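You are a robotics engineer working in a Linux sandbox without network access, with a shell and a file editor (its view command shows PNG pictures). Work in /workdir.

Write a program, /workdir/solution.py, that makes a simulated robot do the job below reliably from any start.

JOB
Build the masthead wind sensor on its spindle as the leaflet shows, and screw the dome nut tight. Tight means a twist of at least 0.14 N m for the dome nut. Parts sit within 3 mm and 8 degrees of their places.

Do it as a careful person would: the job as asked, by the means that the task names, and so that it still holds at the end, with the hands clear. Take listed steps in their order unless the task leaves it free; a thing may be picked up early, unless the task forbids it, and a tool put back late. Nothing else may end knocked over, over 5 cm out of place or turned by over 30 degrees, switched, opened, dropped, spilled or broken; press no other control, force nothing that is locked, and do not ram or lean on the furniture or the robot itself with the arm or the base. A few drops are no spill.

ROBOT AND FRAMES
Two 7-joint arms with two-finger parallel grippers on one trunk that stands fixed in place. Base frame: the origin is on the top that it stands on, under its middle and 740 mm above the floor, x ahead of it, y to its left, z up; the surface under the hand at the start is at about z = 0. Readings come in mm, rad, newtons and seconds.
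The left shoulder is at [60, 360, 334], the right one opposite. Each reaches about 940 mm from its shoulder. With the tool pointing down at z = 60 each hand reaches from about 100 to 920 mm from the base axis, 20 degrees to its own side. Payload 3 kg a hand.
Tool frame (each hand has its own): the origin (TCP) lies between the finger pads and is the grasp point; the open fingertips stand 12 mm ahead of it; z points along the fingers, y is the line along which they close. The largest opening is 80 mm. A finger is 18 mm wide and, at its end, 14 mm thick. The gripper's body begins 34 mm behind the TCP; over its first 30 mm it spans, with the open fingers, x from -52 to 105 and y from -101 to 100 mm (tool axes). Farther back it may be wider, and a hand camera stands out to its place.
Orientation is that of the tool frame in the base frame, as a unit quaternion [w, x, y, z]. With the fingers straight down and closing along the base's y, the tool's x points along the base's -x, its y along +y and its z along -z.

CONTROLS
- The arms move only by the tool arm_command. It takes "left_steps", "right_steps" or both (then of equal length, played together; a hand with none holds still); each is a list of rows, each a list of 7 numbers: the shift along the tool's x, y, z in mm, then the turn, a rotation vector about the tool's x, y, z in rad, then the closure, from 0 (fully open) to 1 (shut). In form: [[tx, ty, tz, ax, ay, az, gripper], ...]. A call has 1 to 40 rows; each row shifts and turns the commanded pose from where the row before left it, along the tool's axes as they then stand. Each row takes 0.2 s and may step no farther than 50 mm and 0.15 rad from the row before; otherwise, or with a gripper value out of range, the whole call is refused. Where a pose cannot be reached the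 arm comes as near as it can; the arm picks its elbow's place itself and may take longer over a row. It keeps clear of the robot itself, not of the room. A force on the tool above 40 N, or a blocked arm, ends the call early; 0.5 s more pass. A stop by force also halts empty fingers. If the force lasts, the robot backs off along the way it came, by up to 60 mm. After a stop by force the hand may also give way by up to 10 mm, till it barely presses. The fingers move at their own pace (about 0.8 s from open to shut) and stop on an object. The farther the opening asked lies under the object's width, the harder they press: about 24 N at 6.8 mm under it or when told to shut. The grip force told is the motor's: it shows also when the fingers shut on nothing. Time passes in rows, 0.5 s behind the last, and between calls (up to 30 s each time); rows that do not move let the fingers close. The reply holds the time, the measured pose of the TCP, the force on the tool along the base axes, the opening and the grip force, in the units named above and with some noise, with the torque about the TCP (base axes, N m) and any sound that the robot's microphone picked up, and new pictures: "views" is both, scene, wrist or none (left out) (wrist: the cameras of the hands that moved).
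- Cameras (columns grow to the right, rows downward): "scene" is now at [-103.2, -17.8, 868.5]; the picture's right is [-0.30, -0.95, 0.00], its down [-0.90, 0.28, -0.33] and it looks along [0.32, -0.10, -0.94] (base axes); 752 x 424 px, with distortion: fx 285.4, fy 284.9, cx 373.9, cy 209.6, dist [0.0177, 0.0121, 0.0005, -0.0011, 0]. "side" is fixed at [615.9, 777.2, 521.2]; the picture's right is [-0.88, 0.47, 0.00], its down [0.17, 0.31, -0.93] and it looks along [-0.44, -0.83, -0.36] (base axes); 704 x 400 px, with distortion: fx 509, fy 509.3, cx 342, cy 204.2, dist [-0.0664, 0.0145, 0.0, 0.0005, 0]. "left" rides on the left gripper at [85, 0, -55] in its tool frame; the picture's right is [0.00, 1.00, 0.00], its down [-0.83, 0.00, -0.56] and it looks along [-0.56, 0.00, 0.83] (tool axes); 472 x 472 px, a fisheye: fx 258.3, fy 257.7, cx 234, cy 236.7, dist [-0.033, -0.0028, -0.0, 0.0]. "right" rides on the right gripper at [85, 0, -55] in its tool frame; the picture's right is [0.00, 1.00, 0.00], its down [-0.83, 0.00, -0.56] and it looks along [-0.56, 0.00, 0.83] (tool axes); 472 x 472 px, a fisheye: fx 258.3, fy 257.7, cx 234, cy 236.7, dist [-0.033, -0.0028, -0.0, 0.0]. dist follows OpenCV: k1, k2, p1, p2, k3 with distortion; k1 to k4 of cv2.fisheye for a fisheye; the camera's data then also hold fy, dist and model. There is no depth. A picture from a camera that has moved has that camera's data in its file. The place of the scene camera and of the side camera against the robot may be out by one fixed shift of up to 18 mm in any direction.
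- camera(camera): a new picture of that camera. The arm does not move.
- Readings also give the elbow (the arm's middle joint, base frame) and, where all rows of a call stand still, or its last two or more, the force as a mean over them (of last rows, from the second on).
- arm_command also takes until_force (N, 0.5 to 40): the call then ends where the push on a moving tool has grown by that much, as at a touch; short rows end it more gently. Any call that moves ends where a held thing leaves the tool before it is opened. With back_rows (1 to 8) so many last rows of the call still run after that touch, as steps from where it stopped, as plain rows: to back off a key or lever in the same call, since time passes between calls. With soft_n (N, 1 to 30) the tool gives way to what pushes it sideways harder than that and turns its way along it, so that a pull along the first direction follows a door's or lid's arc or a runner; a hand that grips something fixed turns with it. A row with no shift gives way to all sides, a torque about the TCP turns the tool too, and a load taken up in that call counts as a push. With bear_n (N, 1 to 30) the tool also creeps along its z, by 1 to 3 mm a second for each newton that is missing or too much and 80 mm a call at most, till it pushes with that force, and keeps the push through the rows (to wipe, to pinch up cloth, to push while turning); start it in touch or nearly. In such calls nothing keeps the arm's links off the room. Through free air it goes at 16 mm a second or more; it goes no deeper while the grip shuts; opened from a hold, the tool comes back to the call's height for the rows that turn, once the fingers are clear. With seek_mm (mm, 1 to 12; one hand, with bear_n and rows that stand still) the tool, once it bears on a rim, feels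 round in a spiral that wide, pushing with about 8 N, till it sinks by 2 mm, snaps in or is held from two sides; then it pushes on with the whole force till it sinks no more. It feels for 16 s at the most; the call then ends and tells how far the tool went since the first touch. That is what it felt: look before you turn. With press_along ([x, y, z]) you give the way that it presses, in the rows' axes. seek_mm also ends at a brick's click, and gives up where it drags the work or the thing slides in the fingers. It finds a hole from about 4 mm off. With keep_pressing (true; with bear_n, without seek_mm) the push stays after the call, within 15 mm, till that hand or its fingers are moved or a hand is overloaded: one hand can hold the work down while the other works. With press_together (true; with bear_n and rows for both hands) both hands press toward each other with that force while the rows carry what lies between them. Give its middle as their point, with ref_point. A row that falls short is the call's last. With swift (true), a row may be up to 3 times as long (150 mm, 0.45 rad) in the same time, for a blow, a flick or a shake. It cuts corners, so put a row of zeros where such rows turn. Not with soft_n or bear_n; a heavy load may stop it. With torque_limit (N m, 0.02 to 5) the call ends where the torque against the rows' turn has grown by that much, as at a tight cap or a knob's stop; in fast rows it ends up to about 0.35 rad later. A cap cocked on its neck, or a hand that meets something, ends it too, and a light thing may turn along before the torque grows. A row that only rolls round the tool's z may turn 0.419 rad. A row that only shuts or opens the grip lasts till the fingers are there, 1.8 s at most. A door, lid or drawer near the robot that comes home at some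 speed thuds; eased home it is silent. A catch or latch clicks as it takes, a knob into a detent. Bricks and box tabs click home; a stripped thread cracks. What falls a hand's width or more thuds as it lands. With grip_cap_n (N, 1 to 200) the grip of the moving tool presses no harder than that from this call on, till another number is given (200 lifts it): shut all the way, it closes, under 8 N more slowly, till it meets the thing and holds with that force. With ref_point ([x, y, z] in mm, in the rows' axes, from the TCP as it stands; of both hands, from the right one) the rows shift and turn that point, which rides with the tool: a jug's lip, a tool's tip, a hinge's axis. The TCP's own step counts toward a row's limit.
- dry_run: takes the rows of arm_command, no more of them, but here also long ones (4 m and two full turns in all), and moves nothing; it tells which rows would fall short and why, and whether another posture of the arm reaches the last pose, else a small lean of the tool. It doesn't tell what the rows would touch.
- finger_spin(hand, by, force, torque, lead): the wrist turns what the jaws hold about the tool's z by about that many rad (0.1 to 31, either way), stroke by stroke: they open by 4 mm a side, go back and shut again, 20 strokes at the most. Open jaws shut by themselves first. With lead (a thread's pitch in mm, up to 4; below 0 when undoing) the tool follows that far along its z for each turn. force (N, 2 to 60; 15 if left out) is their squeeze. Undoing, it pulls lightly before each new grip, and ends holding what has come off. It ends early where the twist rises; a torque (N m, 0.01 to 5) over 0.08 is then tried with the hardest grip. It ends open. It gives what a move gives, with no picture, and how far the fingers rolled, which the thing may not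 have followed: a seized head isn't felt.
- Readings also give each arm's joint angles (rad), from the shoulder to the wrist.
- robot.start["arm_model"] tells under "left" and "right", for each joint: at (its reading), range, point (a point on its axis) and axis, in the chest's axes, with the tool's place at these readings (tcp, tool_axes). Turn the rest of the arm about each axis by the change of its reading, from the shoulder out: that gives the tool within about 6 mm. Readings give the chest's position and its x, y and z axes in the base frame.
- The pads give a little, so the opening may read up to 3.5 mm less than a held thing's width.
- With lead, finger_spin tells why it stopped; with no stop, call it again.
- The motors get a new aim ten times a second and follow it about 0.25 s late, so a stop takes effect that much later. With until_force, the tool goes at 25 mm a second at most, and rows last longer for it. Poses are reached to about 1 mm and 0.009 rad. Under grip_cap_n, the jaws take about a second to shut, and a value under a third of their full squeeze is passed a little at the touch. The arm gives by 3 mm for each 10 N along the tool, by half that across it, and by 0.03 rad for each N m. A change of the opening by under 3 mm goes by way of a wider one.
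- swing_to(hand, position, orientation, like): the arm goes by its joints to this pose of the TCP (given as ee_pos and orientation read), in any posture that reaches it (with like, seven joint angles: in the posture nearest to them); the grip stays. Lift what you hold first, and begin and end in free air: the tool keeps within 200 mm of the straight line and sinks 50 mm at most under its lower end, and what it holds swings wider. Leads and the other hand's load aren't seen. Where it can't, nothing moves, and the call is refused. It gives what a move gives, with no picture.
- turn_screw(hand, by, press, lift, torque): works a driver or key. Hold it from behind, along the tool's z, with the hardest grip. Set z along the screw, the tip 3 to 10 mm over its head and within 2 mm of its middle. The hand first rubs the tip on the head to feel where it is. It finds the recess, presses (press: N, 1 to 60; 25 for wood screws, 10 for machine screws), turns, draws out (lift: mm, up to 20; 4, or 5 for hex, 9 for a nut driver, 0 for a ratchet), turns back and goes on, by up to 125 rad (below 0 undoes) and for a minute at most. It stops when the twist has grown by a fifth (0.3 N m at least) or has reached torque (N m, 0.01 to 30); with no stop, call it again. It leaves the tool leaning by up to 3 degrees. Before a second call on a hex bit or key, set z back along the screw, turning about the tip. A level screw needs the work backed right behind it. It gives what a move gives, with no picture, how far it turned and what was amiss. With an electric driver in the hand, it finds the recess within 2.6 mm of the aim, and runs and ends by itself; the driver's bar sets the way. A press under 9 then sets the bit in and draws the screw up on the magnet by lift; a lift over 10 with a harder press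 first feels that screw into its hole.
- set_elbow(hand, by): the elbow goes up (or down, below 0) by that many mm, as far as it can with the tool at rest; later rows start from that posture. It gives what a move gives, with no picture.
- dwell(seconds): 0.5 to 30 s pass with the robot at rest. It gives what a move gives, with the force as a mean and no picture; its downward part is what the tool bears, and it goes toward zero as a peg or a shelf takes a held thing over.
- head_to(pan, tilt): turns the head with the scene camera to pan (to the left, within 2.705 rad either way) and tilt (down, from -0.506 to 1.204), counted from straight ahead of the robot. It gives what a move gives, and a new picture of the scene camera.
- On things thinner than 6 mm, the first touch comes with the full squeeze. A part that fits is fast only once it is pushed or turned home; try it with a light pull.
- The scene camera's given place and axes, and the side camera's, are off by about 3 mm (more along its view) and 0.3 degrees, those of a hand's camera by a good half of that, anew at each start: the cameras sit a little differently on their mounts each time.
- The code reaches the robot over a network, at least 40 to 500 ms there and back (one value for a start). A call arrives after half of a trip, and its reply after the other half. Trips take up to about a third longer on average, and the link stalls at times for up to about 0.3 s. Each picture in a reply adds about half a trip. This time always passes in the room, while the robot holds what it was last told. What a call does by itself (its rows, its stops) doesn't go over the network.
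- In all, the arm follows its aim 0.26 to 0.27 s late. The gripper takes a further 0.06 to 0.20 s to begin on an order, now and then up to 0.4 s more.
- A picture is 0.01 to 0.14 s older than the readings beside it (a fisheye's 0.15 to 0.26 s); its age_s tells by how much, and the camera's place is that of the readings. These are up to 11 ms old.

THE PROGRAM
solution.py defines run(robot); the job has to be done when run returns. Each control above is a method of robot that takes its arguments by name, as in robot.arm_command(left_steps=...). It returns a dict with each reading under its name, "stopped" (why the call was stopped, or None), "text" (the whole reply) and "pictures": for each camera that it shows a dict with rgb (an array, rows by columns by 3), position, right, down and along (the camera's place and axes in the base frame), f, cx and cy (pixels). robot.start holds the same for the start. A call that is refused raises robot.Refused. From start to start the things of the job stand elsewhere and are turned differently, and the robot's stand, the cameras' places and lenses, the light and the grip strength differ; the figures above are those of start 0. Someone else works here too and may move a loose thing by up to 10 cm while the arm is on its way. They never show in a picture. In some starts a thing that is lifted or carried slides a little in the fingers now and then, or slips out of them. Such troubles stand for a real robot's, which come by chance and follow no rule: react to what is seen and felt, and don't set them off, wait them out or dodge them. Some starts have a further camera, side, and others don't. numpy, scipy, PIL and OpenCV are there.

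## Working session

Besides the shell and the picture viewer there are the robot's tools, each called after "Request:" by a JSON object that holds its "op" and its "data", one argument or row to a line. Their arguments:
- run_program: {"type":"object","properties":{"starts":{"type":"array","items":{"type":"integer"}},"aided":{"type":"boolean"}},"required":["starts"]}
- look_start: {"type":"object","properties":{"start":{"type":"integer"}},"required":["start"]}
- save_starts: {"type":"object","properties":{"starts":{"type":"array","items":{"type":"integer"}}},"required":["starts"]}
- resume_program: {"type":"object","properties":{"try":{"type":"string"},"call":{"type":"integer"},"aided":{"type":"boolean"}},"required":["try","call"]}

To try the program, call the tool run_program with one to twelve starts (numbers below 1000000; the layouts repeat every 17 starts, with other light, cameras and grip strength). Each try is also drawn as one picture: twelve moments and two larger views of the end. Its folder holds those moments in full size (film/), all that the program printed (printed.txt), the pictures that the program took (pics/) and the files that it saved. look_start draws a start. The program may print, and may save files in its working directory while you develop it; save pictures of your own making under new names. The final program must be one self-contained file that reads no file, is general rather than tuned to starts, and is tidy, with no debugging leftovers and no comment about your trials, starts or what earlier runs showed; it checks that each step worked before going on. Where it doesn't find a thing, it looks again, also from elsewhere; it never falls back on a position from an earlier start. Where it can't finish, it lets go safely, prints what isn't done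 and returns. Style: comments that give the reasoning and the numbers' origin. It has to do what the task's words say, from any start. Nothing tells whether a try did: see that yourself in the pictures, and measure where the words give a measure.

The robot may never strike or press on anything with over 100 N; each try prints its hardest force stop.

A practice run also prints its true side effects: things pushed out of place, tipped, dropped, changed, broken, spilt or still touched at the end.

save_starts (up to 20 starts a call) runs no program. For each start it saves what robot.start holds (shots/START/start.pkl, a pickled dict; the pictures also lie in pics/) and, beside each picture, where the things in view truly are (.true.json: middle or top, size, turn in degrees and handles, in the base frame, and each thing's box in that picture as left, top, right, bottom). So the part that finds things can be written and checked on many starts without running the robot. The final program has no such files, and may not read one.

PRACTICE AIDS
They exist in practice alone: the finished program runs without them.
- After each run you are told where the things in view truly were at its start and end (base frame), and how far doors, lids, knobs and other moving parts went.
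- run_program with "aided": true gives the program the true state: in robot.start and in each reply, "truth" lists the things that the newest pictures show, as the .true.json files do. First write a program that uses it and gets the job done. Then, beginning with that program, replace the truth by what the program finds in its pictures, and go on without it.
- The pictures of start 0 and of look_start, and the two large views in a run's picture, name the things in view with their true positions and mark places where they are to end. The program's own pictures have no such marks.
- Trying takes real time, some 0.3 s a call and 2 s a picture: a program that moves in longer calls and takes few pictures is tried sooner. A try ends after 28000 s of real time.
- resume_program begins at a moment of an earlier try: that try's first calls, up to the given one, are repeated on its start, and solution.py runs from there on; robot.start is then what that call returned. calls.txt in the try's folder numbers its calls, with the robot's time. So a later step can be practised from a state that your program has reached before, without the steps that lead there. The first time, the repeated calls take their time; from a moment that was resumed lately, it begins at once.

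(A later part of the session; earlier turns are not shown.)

```bash
cd /workdir && cut -c1-210 runs/025_start37/log.txt | sed 's/the force on the tool changed by as much as was asked.*/FORCE/'
```

```text
search [('vane hub', array([309., 201.]), (True, np.float64(1.1041912834438614))), ('nose weight', array([389., 231.]), (True, np.float64(0.9659911409210188))), ('tail fin', array([315., 371.]), (True, np.float
cal left 4 0.75 [320.09  80.04] [ 0.06  2.31 -0.23] [-0.09  0.16 -0.06]
cal right 4 0.87 [319.96  80.03] [ 0.68  0.93 -3.93] [-0.11  0.05  0.06]
== checkpoint survey at call 64 clock 120.4
hover cup arm 3 right d=[-0.61  0.3   0.13] r=[-0.2  0.2 -0.9] 0.7
shut right cup arm 3 35.3 38.2
held cup arm 3 1 d=[ 0.61  0.02 -1.03] r=[-0.8  0.2  0. ] 0.66
   [116] arm_command stopped: stopped in row 10 (right hand): FORCE
== checkpoint prepared at call 127 clock 246.5
plan vane hub left 1.0 left 0.9
hover vane hub left d=[ 0.73 -0.04  0.1 ] r=[ 0.2 -0.2 -0.2] 0.7
shut left vane hub 42.0 43.0
held vane hub 1 d=[ 0.03 -0.36  0.31] r=[-0.6  0.8 -1. ] 0.72
held vane hub 2 d=[-0.32 -0.37  0.09] r=[ 0.6 -0.5  0.9] 0.67
held vane hub 2 d=[ 0.28 -0.3  -0.52] r=[ 0.6 -0.7  0.7] 0.68
   [153] arm_command stopped: stopped in row 24 (left hand): FORCE
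down vane hub d=[ 0.58 -0.26  0.55] r=[-0.1 -0.2  0.3] [-1.  -0.5  1.3]
placed vane hub d=[ 0.76 -0.95  0.68] r=[-1.1 -1.   0.4] 0.56
== checkpoint vanehub at call 158 clock 327.1
plan nose weight left 0.5 left 1.1
hover nose weight left d=[-0.85  0.28  0.19] r=[-0.4 -0.2 -0.4] 0.66
shut left nose weight 6.8 8.0
held nose weight 1 d=[-0.14  0.37  0.26] r=[ 1.6 -0.5 -0. ] 0.58
REFUSED left it found no way there; nothing moved [ 1.02  0.27 -0.4   2.6   2.33 -0.01  1.21] [ 1.17 -0.1  -0.69  2.47  2.86 -0.46  0.46] [-0.61 -0.25 -0.04  2.3  -0.01  1.1   0.01]
held nose weight 2 d=[ 0.11 -0.05 -0.05] r=[ 0.1 -0.1  0.5] 0.67
rotor vane hub d=[-0.75  0.89 -0.46] r=[1.1 1.  0.3] -89.3 0.56
held nose weight 2 d=[ 0.3  -0.42 -0.78] r=[ 0.8  1.4 -1.4] 0.82
rotor vane hub d=[-0.12 -0.02 -0.47] r=[-0.  -0.1 -0.8] -90.1 0.58
   [188] arm_command stopped: stopped in row 4 (left hand): FORCE
down nose weight d=[-0.01  0.44 12.31] r=[ 0.2  0.1 -0.1] [-0.1  0.  -0.1]
held nose weight 2 d=[0.25 0.71 0.26] r=[ 0.4 -0.5  1.8] 0.85
rotor vane hub d=[-0.07  0.2  -0.13] r=[0.  0.1 5.3] -84.9 0.59
held nose weight 2 d=[-0.59 -0.16  0.55] r=[ 0.5 -1.8 -0.1] 0.79
rotor vane hub d=[ 0.04 -0.12 -0.04] r=[ 0.   0.  -2.2] -87.0 0.58
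   [198] arm_command stopped: stopped in row 6 (left hand): FORCE
down nose weight d=[ 0.59 -0.03  0.79] r=[-0.1  0.   0.3] [0.2 0.5 1.9]
rotor vane hub d=[ 0.08 -0.15  0.96] r=[ 0.  -0.   2.3] -84.7 0.56
placed nose weight d=[-1.    0.18 -0.72] r=[3.9 0.7 0.3] 0.77
== checkpoint noseweight at call 203 clock 399.6
plan tail fin right 3.9 right 1.1
hover tail fin right d=[ 0.21 -0.23  0.65] r=[ 0.3  0.9 -0.1] 0.92
shut right tail fin 6.9 8.0
held tail fin 1 d=[-4.11 -0.11  4.5 ] r=[ 0.2 -1.9  0.3] 0.83
held tail fin 2 d=[ 2.41  0.17 -3.22] r=[-2.3  2.5 -0.9] 0.8
rotor vane hub d=[ 0.49 -0.08 -0.38] r=[-0.1  0.1 -0.1] -84.9 0.63
held tail fin 2 d=[0.79 0.12 0.47] r=[-2.4 -0.8 -0.4] 0.78
rotor vane hub d=[-0.14  0.11  0.42] r=[ 0.1 -0.  -0.3] -85.1 0.61
   [233] arm_command stopped: stopped in row 4 (right hand): FORCE
down tail fin d=[-0.4  -0.2  11.45] r=[-0.1  0.   0.1] [ 0.7 -0.1  0. ]
held tail fin 2 d=[ 0.01 -0.15 -0.19] r=[1.3 0.2 0.3] 0.82
rotor vane hub d=[-0.07 -0.14  0.1 ] r=[-0.1  0.  -1.3] -86.4 0.61
held tail fin 2 d=[-0.24  0.05 -0.19] r=[0.4 0.3 0.1] 0.81
rotor vane hub d=[0.1  0.11 0.05] r=[ 0.  -0.   0.1] -86.3 0.62
   [243] arm_command stopped: stopped in row 6 (right hand): FORCE
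down tail fin d=[-0.4  -0.03  0.47] r=[-0.  -0.2 -0.4] [-0.7 -0.8  0.9]
rotor vane hub d=[ 0.16 -0.14 -0.64] r=[-0.1 -0.  -0.8] -87.1 0.6
placed tail fin d=[-0.14 -1.06 -0.12] r=[-1.8 -0.5 -0.1] 0.81
== checkpoint tailfin at call 248 clock 458.8
plan spacer collar left 0.3 left 0.9
hover spacer collar left d=[ 0.45 -0.52 -0.48] r=[ 0.4 -0.8  0.7] 0.86
shut left spacer collar 36.8 37.8
held spacer collar 1 d=[-0.26  0.09  0.32] r=[-0.  -0.5 -0. ] 0.78
held spacer collar 2 d=[-0.36 -0.15 -0.2 ] r=[ 0.4 -1.9  0.5] 0.66
held spacer collar 2 d=[-0.2  -0.13  0.01] r=[ 0.4 -0.5  0.5] 0.65
   [275] arm_command stopped: stopped in row 16 (left hand): FORCE
down spacer collar d=[ 0.52 -0.08 -0.83] r=[0.  0.1 0. ] [0.2 0.5 0.6]
rotor vane hub d=[-0.16  0.32 -0.04] r=[-0.3 -0.3 -0.1] -87.2 0.67
placed spacer collar d=[ 0.   -0.18  0.27] r=[-2.7 -0.6  0.3] 0.81
== checkpoint spacercollar at call 280 clock 506.8
plan cup hub left 0.4 left 0.9
hover cup hub left d=[ 0.35 -0.04 -0.51] r=[0.6 0.6 0.3] 0.61
shut left cup hub 42.3 43.0
held cup hub 1 d=[-0.   -0.69 -0.52] r=[ 0.  -0.   0.6] 0.6
held cup hub 2 d=[ 0.17 -0.11 -0.8 ] r=[-0.1 -1.7 -0.5] 0.64
held cup hub 2 d=[-0.08  0.01 -0.13] r=[ 0.1 -0.7 -0.5] 0.6
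   [306] arm_command stopped: stopped in row 12 (left hand): FORCE
down cup hub d=[ 0.31 -0.35  1.25] r=[ 0.1 -0.2  0.1] [-1.1  2.   1.8]
rotor vane hub d=[-0.46 -0.3   0.1 ] r=[0.  0.  0.3] -86.9 0.68
placed cup hub d=[-0.29 -0.01 -0.23] r=[ 0.6  0.6 -0.5] 0.65
== checkpoint cuphub at call 311 clock 552.6
plan cup arm 1 left 1.0 right 0.9
hover cup arm 1 left d=[-0.43  0.89  0.53] r=[ 0.9 -1.2  2.7] 0.58
shut left cup arm 1 36.9 38.2
held cup arm 1 1 d=[-0.78  1.19  1.33] r=[ 0.7 -2.1  1.4] 0.66
held cup arm 1 2 d=[ 0.36 -0.01 -0.5 ] r=[-0.4  0.5 -0.1] 0.59
held cup arm 1 2 d=[-0.02  0.01  0.05] r=[-0.1 -0.1 -0. ] 0.58
shut right cup arm 1 6.9 7.4
held cup arm 1 2 d=[-0.26  2.99  0.2 ] r=[-3.2  0.6 -2.5] 0.67
held cup arm 1 2 d=[ 0.63 -0.46  0.26] r=[0.9 1.5 0.3] 0.67
rotor vane hub d=[ 0.64  0.29 -0.3 ] r=[-0.3  0.1 -0.1] -87.0 0.76
rotor cup hub d=[0.43 0.24 0.54] r=[-0.5 -0.6  0.5] 60.1 0.64
held cup arm 1 2 d=[ 0.5  -1.2  -0.81] r=[-0.1 -0.2  1.5] 0.71
rotor vane hub d=[0.1  0.08 0.33] r=[-0.3 -0.1  0. ] -86.9 0.76
rotor cup hub d=[0.09 0.03 0.31] r=[-0.   0.   1.9] 62.0 0.62
   [358] arm_command stopped: stopped in row 4 (right hand): FORCE
down cup arm 1 d=[-0.47  0.84 10.2 ] r=[ 0.   0.1 -0.1] [ 0.5  1.  -0.5]
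held cup arm 1 2 d=[-0.01  0.94 -0.09] r=[ 0.6 -0.5 -1.2] 0.68
rotor vane hub d=[-0.12 -0.27 -0.09] r=[-0.2 -0.1  3. ] -83.9 0.76
rotor cup hub d=[-0.06 -0.43 -0.11] r=[-0.1  0.  -0.4] 61.6 0.63
held cup arm 1 2 d=[-0.93 -0.88  0.46] r=[-1.7 -0.2  1.4] 0.72
rotor vane hub d=[ 0.05 -0.09 -0.06] r=[-0.1  0.1 -0. ] -83.9 0.77
rotor cup hub d=[ 0.   -0.08 -0.01] r=[ 0.  -0.   0.5] 62.1 0.67
   [368] arm_command stopped: stopped in row 3 (right hand): FORCE
down cup arm 1 d=[ 0.49 -0.86 13.59] r=[-0.1 -0.  -0.2] [-0.8 -0.2  0.8]
held cup arm 1 2 d=[ 0.49 -0.5  -0.3 ] r=[ 2.9  0.2 -0.2] 0.71
rotor vane hub d=[0.02 0.15 0.1 ] r=[ 0.1 -0.1  0. ] -83.9 0.75
rotor cup hub d=[-0.02  0.26  0.16] r=[ 0.  -0.1  0.1] 62.2 0.64
held cup arm 1 2 d=[ 0.52  0.43 -0.83] r=[-1.7 -0.6 -0. ] 0.69
rotor vane hub d=[-0.02 -0.09  0.07] r=[-0.1  0.1  0. ] -83.9 0.77
rotor cup hub d=[0.07 0.05 0.03] r=[-0.   0.   0.2] 62.4 0.64
   [378] arm_command stopped: stopped in row 4 (right hand): FORCE
down cup arm 1 d=[-0.43  0.31 11.38] r=[ 0.5 -0.1  0.1] [-2.3  2.2  0.1]
held cup arm 1 2 d=[-0.51 -0.28 -0.35] r=[ 1.7 -0.9 -0.1] 0.65
rotor vane hub d=[-0.02 -0.08  0.04] r=[ 0.2 -0.1  0.2] -83.7 0.75
rotor cup hub d=[ 0.13 -0.12  0.45] r=[-0.  -0.  58.5] 120.9 0.34
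held cup arm 1 2 d=[0.61 0.29 0.16] r=[-1.8  0.7  0.1] 0.69
rotor vane hub d=[0.03 0.09 0.05] r=[0.  0.  0.1] -83.6 0.77
rotor cup hub d=[-0.01 -0.12 -0.36] r=[-0.1  0.   0.3] 62.6 0.61
   [388] arm_command stopped: stopped in row 4 (right hand): FORCE
down cup arm 1 d=[-0.5   0.46 11.75] r=[-0.4  0.1  0.2] [-1.3  2.8 -0.9]
held cup arm 1 2 d=[-0.5  -0.31  0.27] r=[ 1.8  0.2 -0.1] 0.67
rotor vane hub d=[-0.   -0.11 -0.06] r=[-0.1  0.   0.5] -83.1 0.76
rotor cup hub d=[-0.19  0.05 -0.2 ] r=[ 0.  -0.   0.6] 63.3 0.29
Setback: the cup arm 1 does not go into its place.
   [396] arm_command stopped: stopped in row 10 (right hand): FORCE
plan cup arm 1 right 0.1 left 0.7
hover cup arm 1 right d=[ 0.03 -0.6  -0.13] r=[-0.2 -0.1  0.2] 0.7
shut right cup arm 1 37.0 38.2
held cup arm 1 1 d=[17.6   1.23 24.17] r=[-1.9 39.3 -2. ] 0.89
held cup arm 1 2 d=[-17.21  -1.89 -24.64] r=[  2.2 -39.    1.6] 0.64
held cup arm 1 2 d=[-0.07 -0.08  0.08] r=[0.3 0.  0. ] 0.62
shut left cup arm 1 7.4 7.4
held cup arm 1 2 d=[-0.08 -0.02 -0.23] r=[-0.7  0.3  0.1] 0.69
held cup arm 1 2 d=[-1.24  0.81  0.1 ] r=[-1.4 -4.6 -0.8] 0.62
rotor vane hub d=[-0.44  0.12  0.17] r=[0.6 0.1 0.3] -82.7 0.74
rotor cup hub d=[-0.24  0.14  0.31] r=[ 0.  -0.   1.8] 64.4 0.67
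held cup arm 1 2 d=[ 0.06 -0.44 -0.03] r=[1.5 0.  0.3] 0.69
rotor vane hub d=[ 0.04 -0.02 -0.1 ] r=[-0.2 -0.2 -0.1] -82.8 0.75
rotor cup hub d=[-0.05  0.11 -0.08] r=[ 0.  -0.   0.1] 64.5 0.67
   [449] arm_command stopped: stopped in row 6 (left hand): FORCE
down cup arm 1 d=[ 0.16 -0.1  -1.02] r=[-0.1  0.3 -0.1] [-0.6 -0.1  0.7]
rotor vane hub d=[ 0.03 -0.08  0.12] r=[0.2 0.2 0.2] -82.6 0.74
rotor cup hub d=[ 0.12 -0.37 -0.26] r=[0.1 0.  1.8] 66.3 0.6
placed cup arm 1 d=[-0.63 -0.67  0.31] r=[-2.  -3.3 -0.2] 0.67
== checkpoint cuparm1 at call 454 clock 759.9
plan cup arm 2 right 0.9 left 0.2
hover cup arm 2 right d=[0.2 0.1 0.2] r=[ 0.4 -0.4  0.7] 0.68
shut right cup arm 2 35.6 38.2
held cup arm 2 1 d=[-0.23  0.56 -0.51] r=[-1.6 -0.8  0. ] 0.66
held cup arm 2 2 d=[-0.48  0.15  0.52] r=[-0.3 -0.5  0.1] 0.64
held cup arm 2 2 d=[-0.03 -0.01  0.01] r=[-0.1  0.  -0.1] 0.68
shut left cup arm 2 7.0 7.4
held cup arm 2 2 d=[ 0.94 -0.78 -0.72] r=[2.2 0.1 0.7] 0.68
held cup arm 2 2 d=[-0.96  0.11  0.02] r=[-0.2  0.2 -0. ] 0.76
rotor vane hub d=[-0.23 -0.04 -0.26] r=[ 0.3  0.1 -0.1] -82.7 0.74
rotor cup hub d=[-0.31 -0.03 -0.36] r=[ 0.  -0.1 -0.5] 65.8 0.6
held cup arm 2 2 d=[0.49 0.07 0.11] r=[-0.7  3.1  0.1] 0.76
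rotor vane hub d=[ 0.08 -0.09  0.23] r=[-0.  -0.1  0. ] -82.7 0.7
rotor cup hub d=[ 0.26 -0.06  0.14] r=[-0.1  0.   0. ] 65.8 0.59
held cup arm 2 2 d=[-0.14  0.06  0.08] r=[-0.4 -0.1 -0. ] 0.76
rotor vane hub d=[-0.06 -0.03 -0.03] r=[0.1 0.  0. ] -82.7 0.68
rotor cup hub d=[-0.   -0.16 -0.09] r=[ 0.  -0.1 -0.2] 65.6 0.58
   [508] arm_command stopped: stopped in row 4 (left hand): FORCE
down cup arm 2 d=[ 0.72  0.42 10.95] r=[0.  0.1 0.1] [-0.7  1.3  0.9]
held cup arm 2 2 d=[-0.4  -0.06  0.37] r=[ 0.5 -0.3  0.1] 0.76
rotor vane hub d=[0.06 0.01 0.08] r=[-0.  -0.1 -0. ] -82.7 0.69
rotor cup hub d=[-0.02 -0.01  0.08] r=[-0.1 -0.1  0. ] 65.6 0.59
held cup arm 2 2 d=[ 0.25 -0.   -0.24] r=[-0.2  0.2 -0.1] 0.75
rotor vane hub d=[-0.03  0.11 -0.17] r=[-0.  0.  0.] -82.7 0.7
rotor cup hub d=[-0.02  0.04 -0.13] r=[ 0.1 -0.  -0. ] 65.6 0.6
   [518] arm_command stopped: stopped in row 6 (left hand): FORCE
down cup arm 2 d=[ 0.08 -0.37  0.83] r=[ 0.1 -0.1 -0.4] [ 0.6 -0.2  1.2]
rotor vane hub d=[-0.02  0.12 -0.08] r=[ 0.   0.  -0.3] -82.9 0.75
rotor cup hub d=[-0.04  0.36 -0.17] r=[ 0.2  0.2 -0.2] 65.4 0.6
placed cup arm 2 d=[ 0.11 -0.25  0.17] r=[2.6 2.3 0.1] 0.77
== checkpoint cuparm2 at call 523 clock 856.7
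plan cup arm 3 right 0.3 left 0.8
hover cup arm 3 right d=[ 1.22 -0.2  -0.14] r=[ 0.3 -0.1 -1.2] 0.68
shut right cup arm 3 37.1 38.2
held cup arm 3 1 d=[ 1.02 -1.41 -0.75] r=[1.4 0.2 0.3] 0.77
held cup arm 3 2 d=[-0.26  0.01  0.28] r=[ 0.5 -0.2  0.2] 0.7
held cup arm 3 2 d=[-0.13 -0.06  0.21] r=[-0.1 -0.2 -0.1] 0.67
shut left cup arm 3 7.1 7.4
held cup arm 3 2 d=[-0.88  0.6   0.36] r=[ 0.2  1.  -0.6] 0.68
held cup arm 3 2 d=[ 0.21 -0.31  0.01] r=[-3.   1.2  1. ] 0.64
rotor vane hub d=[ 0.13  0.15 -0.28] r=[-0.1  0.3 -0.7] -83.6 0.67
rotor cup hub d=[ 0.2  -0.    0.14] r=[0.  0.2 0.3] 65.7 0.63
held cup arm 3 2 d=[-0.38  3.02  0.08] r=[ 0.5 -1.7 -3.6] 0.62
rotor vane hub d=[-0.21 -0.14 -0.16] r=[-0.3  0.2  0. ] -83.6 0.63
rotor cup hub d=[-0.16  0.    0.14] r=[-0.  -0.   0.2] 65.9 0.62
held cup arm 3 2 d=[ 0.12 -0.2  -0.1 ] r=[0.3 0.1 0.2] 0.61
rotor vane hub d=[ 0.02 -0.01  0.14] r=[ 0.1 -0.  -0.1] -83.6 0.64
rotor cup hub d=[-0.   -0.07  0.08] r=[ 0.  -0.1 -0.1] 65.9 0.61
   [574] arm_command stopped: stopped in row 3 (left hand): FORCE
down cup arm 3 d=[ 0.25 -0.52 13.1 ] r=[-0.3  0.1  0. ] [-0.1  1.   0.7]
held cup arm 3 2 d=[ 0.41 -1.07 -0.23] r=[0.7 0.7 1.1] 0.61
rotor vane hub d=[-0.05  0.01 -0.05] r=[-0.  0.  0.] -83.6 0.63
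rotor cup hub d=[0.03 0.03 0.01] r=[ 0. -0.  0.] 65.9 0.62
held cup arm 3 2 d=[0.01 0.52 0.02] r=[-0.3 -0.2 -0.5] 0.62
rotor vane hub d=[-0.01  0.04  0.  ] r=[ 0. -0. -0.] -83.6 0.64
rotor cup hub d=[ 0.04 -0.01 -0.01] r=[-0.1 -0.  -0. ] 65.9 0.62
   [584] arm_command stopped: stopped in row 3 (left hand): FORCE
down cup arm 3 d=[-0.86  0.51 13.29] r=[ 0.4 -0.1 -0.2] [0.4 0.3 1.3]
held cup arm 3 2 d=[ 0.07 -0.23 -0.04] r=[-0.1  0.1  0.3] 0.62
rotor vane hub d=[-0.01  0.08  0.1 ] r=[ 0.   0.1 -0. ] -83.7 0.63
rotor cup hub d=[-0.03  0.03 -0.01] r=[ 0.  0. -0.] 65.9 0.63
held cup arm 3 2 d=[-0.54  0.61  0.24] r=[-0.6 -0.6 -0.6] 0.62
rotor vane hub d=[ 0.15 -0.08 -0.25] r=[ 0.  -0.1 -0.1] -83.7 0.62
rotor cup hub d=[ 0.03 -0.07  0.03] r=[ 0.  -0.   0.1] 66.0 0.62
   [594] arm_command stopped: stopped in row 3 (left hand): FORCE
down cup arm 3 d=[ 0.93 -0.2  13.09] r=[-0.3 -0.   0.4] [-0.4  0.   0.1]
held cup arm 3 2 d=[ 0.38 -1.08 -0.19] r=[0.2 0.6 1.1] 0.6
rotor vane hub d=[-0.14  0.    0.14] r=[-0.  0.  0.] -83.7 0.62
rotor cup hub d=[-0.06  0.05  0.06] r=[ 0.  -0.  -0.2] 65.8 0.64
held cup arm 3 2 d=[-0.32  1.2  -0.  ] r=[ 0.  -0.9 -1.3] 0.61
rotor vane hub d=[-0.01  0.05 -0.02] r=[-0.   0.   0.1] -83.6 0.64
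rotor cup hub d=[ 0.02  0.05 -0.11] r=[0.  0.1 0.1] 66.0 0.64
   [604] arm_command stopped: stopped in row 3 (left hand): FORCE
down cup arm 3 d=[-0.25  0.31 13.32] r=[ 0.1  0.2 -0.3] [-0.4  0.2  1.3]
held cup arm 3 2 d=[ 0.87 -1.61 -0.32] r=[1.1 1.1 1.6] 0.58
rotor vane hub d=[ 0.16 -0.15 -0.04] r=[ 0.  -0.  -0.1] -83.7 0.63
rotor cup hub d=[ 0.06 -0.05  0.09] r=[-0.1 -0.1  0. ] 66.0 0.62
Setback: the cup arm 3 does not go into its place.
   [614] arm_command stopped: stopped in row 10 (left hand): FORCE
plan cup arm 3 left 0.7 right 0.9
hover cup arm 3 left d=[ 0.21 -0.1   0.24] r=[ 0.3 -0.9 -0.1] 0.63
shut left cup arm 3 37.0 38.2
held cup arm 3 1 d=[-0.06 -0.49 -0.04] r=[-2.8 -0.6 -0.7] 0.7
   [635] swing_to stopped: stopped (left hand): the held thing left the tool; the commanded pose is now the measured one
Setback: the cup arm 3 slipped out of the fingers.
search [('cup arm 3', array([433., 383.]), (False, np.float64(0.9961473495690936))), ('dome nut', array([351., -52.]), (True, np.float64(1.206286255749907)))] missing []
plan cup arm 3 left 0.8 right 0.9
hover cup arm 3 left d=[0.14 0.08 0.09] r=[-0.4  0.6  1.1] 0.54
shut left cup arm 3 36.3 38.2
held cup arm 3 1 d=[-0.1   0.74  0.19] r=[-0.2 -1.5  2.2] 0.72
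held cup arm 3 2 d=[-0.12  0.04  0.12] r=[0.2 0.1 0.2] 0.78
held cup arm 3 2 d=[-0.15 -0.09  0.35] r=[ 1.2 -0.5  0.1] 0.75
shut right cup arm 3 7.1 7.4
held cup arm 3 2 d=[ 0.13 -0.28 -0.6 ] r=[-1.   1.  -0.1] 0.65
held cup arm 3 2 d=[ 0.3  -0.07 -0.38] r=[ 0.3 -0.5  0.4] 0.73
rotor vane hub d=[ 0.2  -0.35 -0.25] r=[ 0.2 -0.5  0.5] -83.1 0.68
rotor cup hub d=[ 0.1  -0.28 -0.76] r=[ 0.  -0.  -0.1] 65.8 0.63
held cup arm 3 2 d=[1.18 0.04 0.82] r=[-0.  -1.4 -0.2] 0.65
rotor vane hub d=[ 0.4  -0.07  0.39] r=[0.  0.  0.1] -83.0 0.68
rotor cup hub d=[0.14 0.49 0.65] r=[0.4 0.1 0.2] 66.0 0.67
   [715] arm_command stopped: stopped in row 4 (right hand): FORCE
down cup arm 3 d=[ 0.16 -0.74  9.6 ] r=[-0.3  0.   0.1] [-1.  -1.1 -0.5]
held cup arm 3 2 d=[-1.63  0.04 -0.65] r=[-0.3 -0.1 -0. ] 0.69
rotor vane hub d=[0.11 0.42 0.02] r=[-0.3  0.1 -0.4] -83.4 0.69
rotor cup hub d=[ 0.35  0.14 -0.24] r=[-0.3  0.  -0.3] 65.7 0.67
held cup arm 3 2 d=[-0.   -0.02 -0.  ] r=[0.6 0.1 0.2] 0.64
rotor vane hub d=[-0.08  0.17  0.02] r=[ 0.1 -0.1 -0. ] -83.4 0.69
rotor cup hub d=[-0.27  0.29  0.09] r=[ 0.  -0.  -0.1] 65.6 0.67
   [725] arm_command stopped: stopped in row 6 (right hand): FORCE
down cup arm 3 d=[-0.05  0.31  0.07] r=[ 0.3 -0.  -0.2] [-0.1 -0.1  0.8]
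rotor vane hub d=[-0.04 -0.34 -0.08] r=[ 0.1 -0.  -0.4] -83.8 0.73
rotor cup hub d=[ 0.12 -0.34 -0.45] r=[-0.2 -0.  -0.4] 65.2 0.64
placed cup arm 3 d=[-0.54 -0.72 -0.11] r=[-2.3  0.3 -0.2] 0.76
== checkpoint cuparm3 at call 730 clock 1138.7
plan dome nut right 0.1 right 0.3
hover dome nut right d=[0.41 0.06 0.12] r=[ 0.2 -0.4  0.1] 0.67
shut right dome nut 34.8 36.4
held dome nut 1 d=[-0.21 -0.89 -0.35] r=[ 0.1  0.3 -0.1] 0.66
held dome nut 2 d=[ 0.33 -0.1  -0.28] r=[ 0.2 -0.1  0. ] 0.63
held dome nut 2 d=[0.05 0.04 0.03] r=[-0.2  0.1 -0.1] 0.64
   [754] arm_command stopped: stopped in row 3 (right hand): FORCE
down dome nut d=[ 0.14 -0.17 -0.16] r=[0.1 0.2 0.2] [ 0.3 -0.2 -0.2]
== checkpoint nut_on at call 754 clock 1180.0
[756] spin right t 1212.2 [320.1  79.7 161.9] F [ 0.1  0.  -0.6] Tq [-0.01, -0.02, 0.01] open 54.4 0.0 
6.301 [{'centre': [320.0, 80.0, 153.0], 'yaw': -76.0, 'tilt': 0}] [{'centre': [320.0, 80.0, 122.0], 'yaw': -54.0, 'tilt': 0}] [{'centre': [320.0, 80.0, 77.0], 'yaw': 96.0, 'tilt': 0}]
[758] spin right t 1244.9 [320.1  80.2 161.1] F [ 0.   0.1 -0.7] Tq [0.01, -0.01, 0.03] open 53.9 0.1 
6.301 [{'centre': [320.0, 80.0, 152.0], 'yaw': -77.0, 'tilt': 0}] [{'centre': [320.0, 80.0, 122.0], 'yaw': -54.0, 'tilt': 0}] [{'centre': [320.0, 80.0, 77.0], 'yaw': 96.0, 'tilt': 0}]
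[760] spin right t 1278.1 [320.3  80.2 159.5] F [-0.3  0.8  0. ] Tq [0.02, -0.01, 0.04] open 54.1 0.1 
6.301 [{'centre': [320.0, 80.0, 151.0], 'yaw': -79.0, 'tilt': 0}] [{'centre': [320.0, 80.0, 122.0], 'yaw': -54.0, 'tilt': 0}] [{'centre': [320.0, 80.0, 77.0], 'yaw': 96.0, 'tilt': 0}]
[762] spin right t 1310.3 [320.   79.9 158.5] F [-0.2  0.6  0.3] Tq [-0.02, -0.03, 0.02] open 54.3 0.0 
6.301 [{'centre': [320.0, 80.0, 150.0], 'yaw': -80.0, 'tilt': 0}] [{'centre': [320.0, 80.0, 122.0], 'yaw': -54.0, 'tilt': 0}] [{'centre': [320.0, 80.0, 77.0], 'yaw': 96.0, 'tilt': 0}]
[764] spin right t 1342.9 [320.   79.8 156.5] F [-0.1 -0.2  0.3] Tq [0.02, 0.0, -0.01] open 54.3 0.1 
6.301 [{'centre': [320.0, 80.0, 148.0], 'yaw': -81.0, 'tilt': 0}] [{'centre': [320.0, 80.0, 122.0], 'yaw': -54.0, 'tilt': 0}] [{'centre': [320.0, 80.0, 77.0], 'yaw': 96.0, 'tilt': 0}]
   [766] finger_spin stopped: the twist at the wrist rose to the torque asked for
[766] spin right t 1384.1 [319.8  80.3 155.5] F [-0.6  0.2 -0.2] Tq [-0.02, 0.02, 0.05] open 53.5 0.0 the twist at the wrist rose to the torque asked for
5.637 [{'centre': [320.0, 80.0, 147.0], 'yaw': -70.0, 'tilt': 0}] [{'centre': [320.0, 80.0, 122.0], 'yaw': -54.0, 'tilt': 0}] [{'centre': [320.0, 80.0, 77.0], 'yaw': 96.0, 'tilt': 0}]
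== checkpoint domenut at call 767 clock 1384.9
== checkpoint end at call 767 clock 1384.9
```

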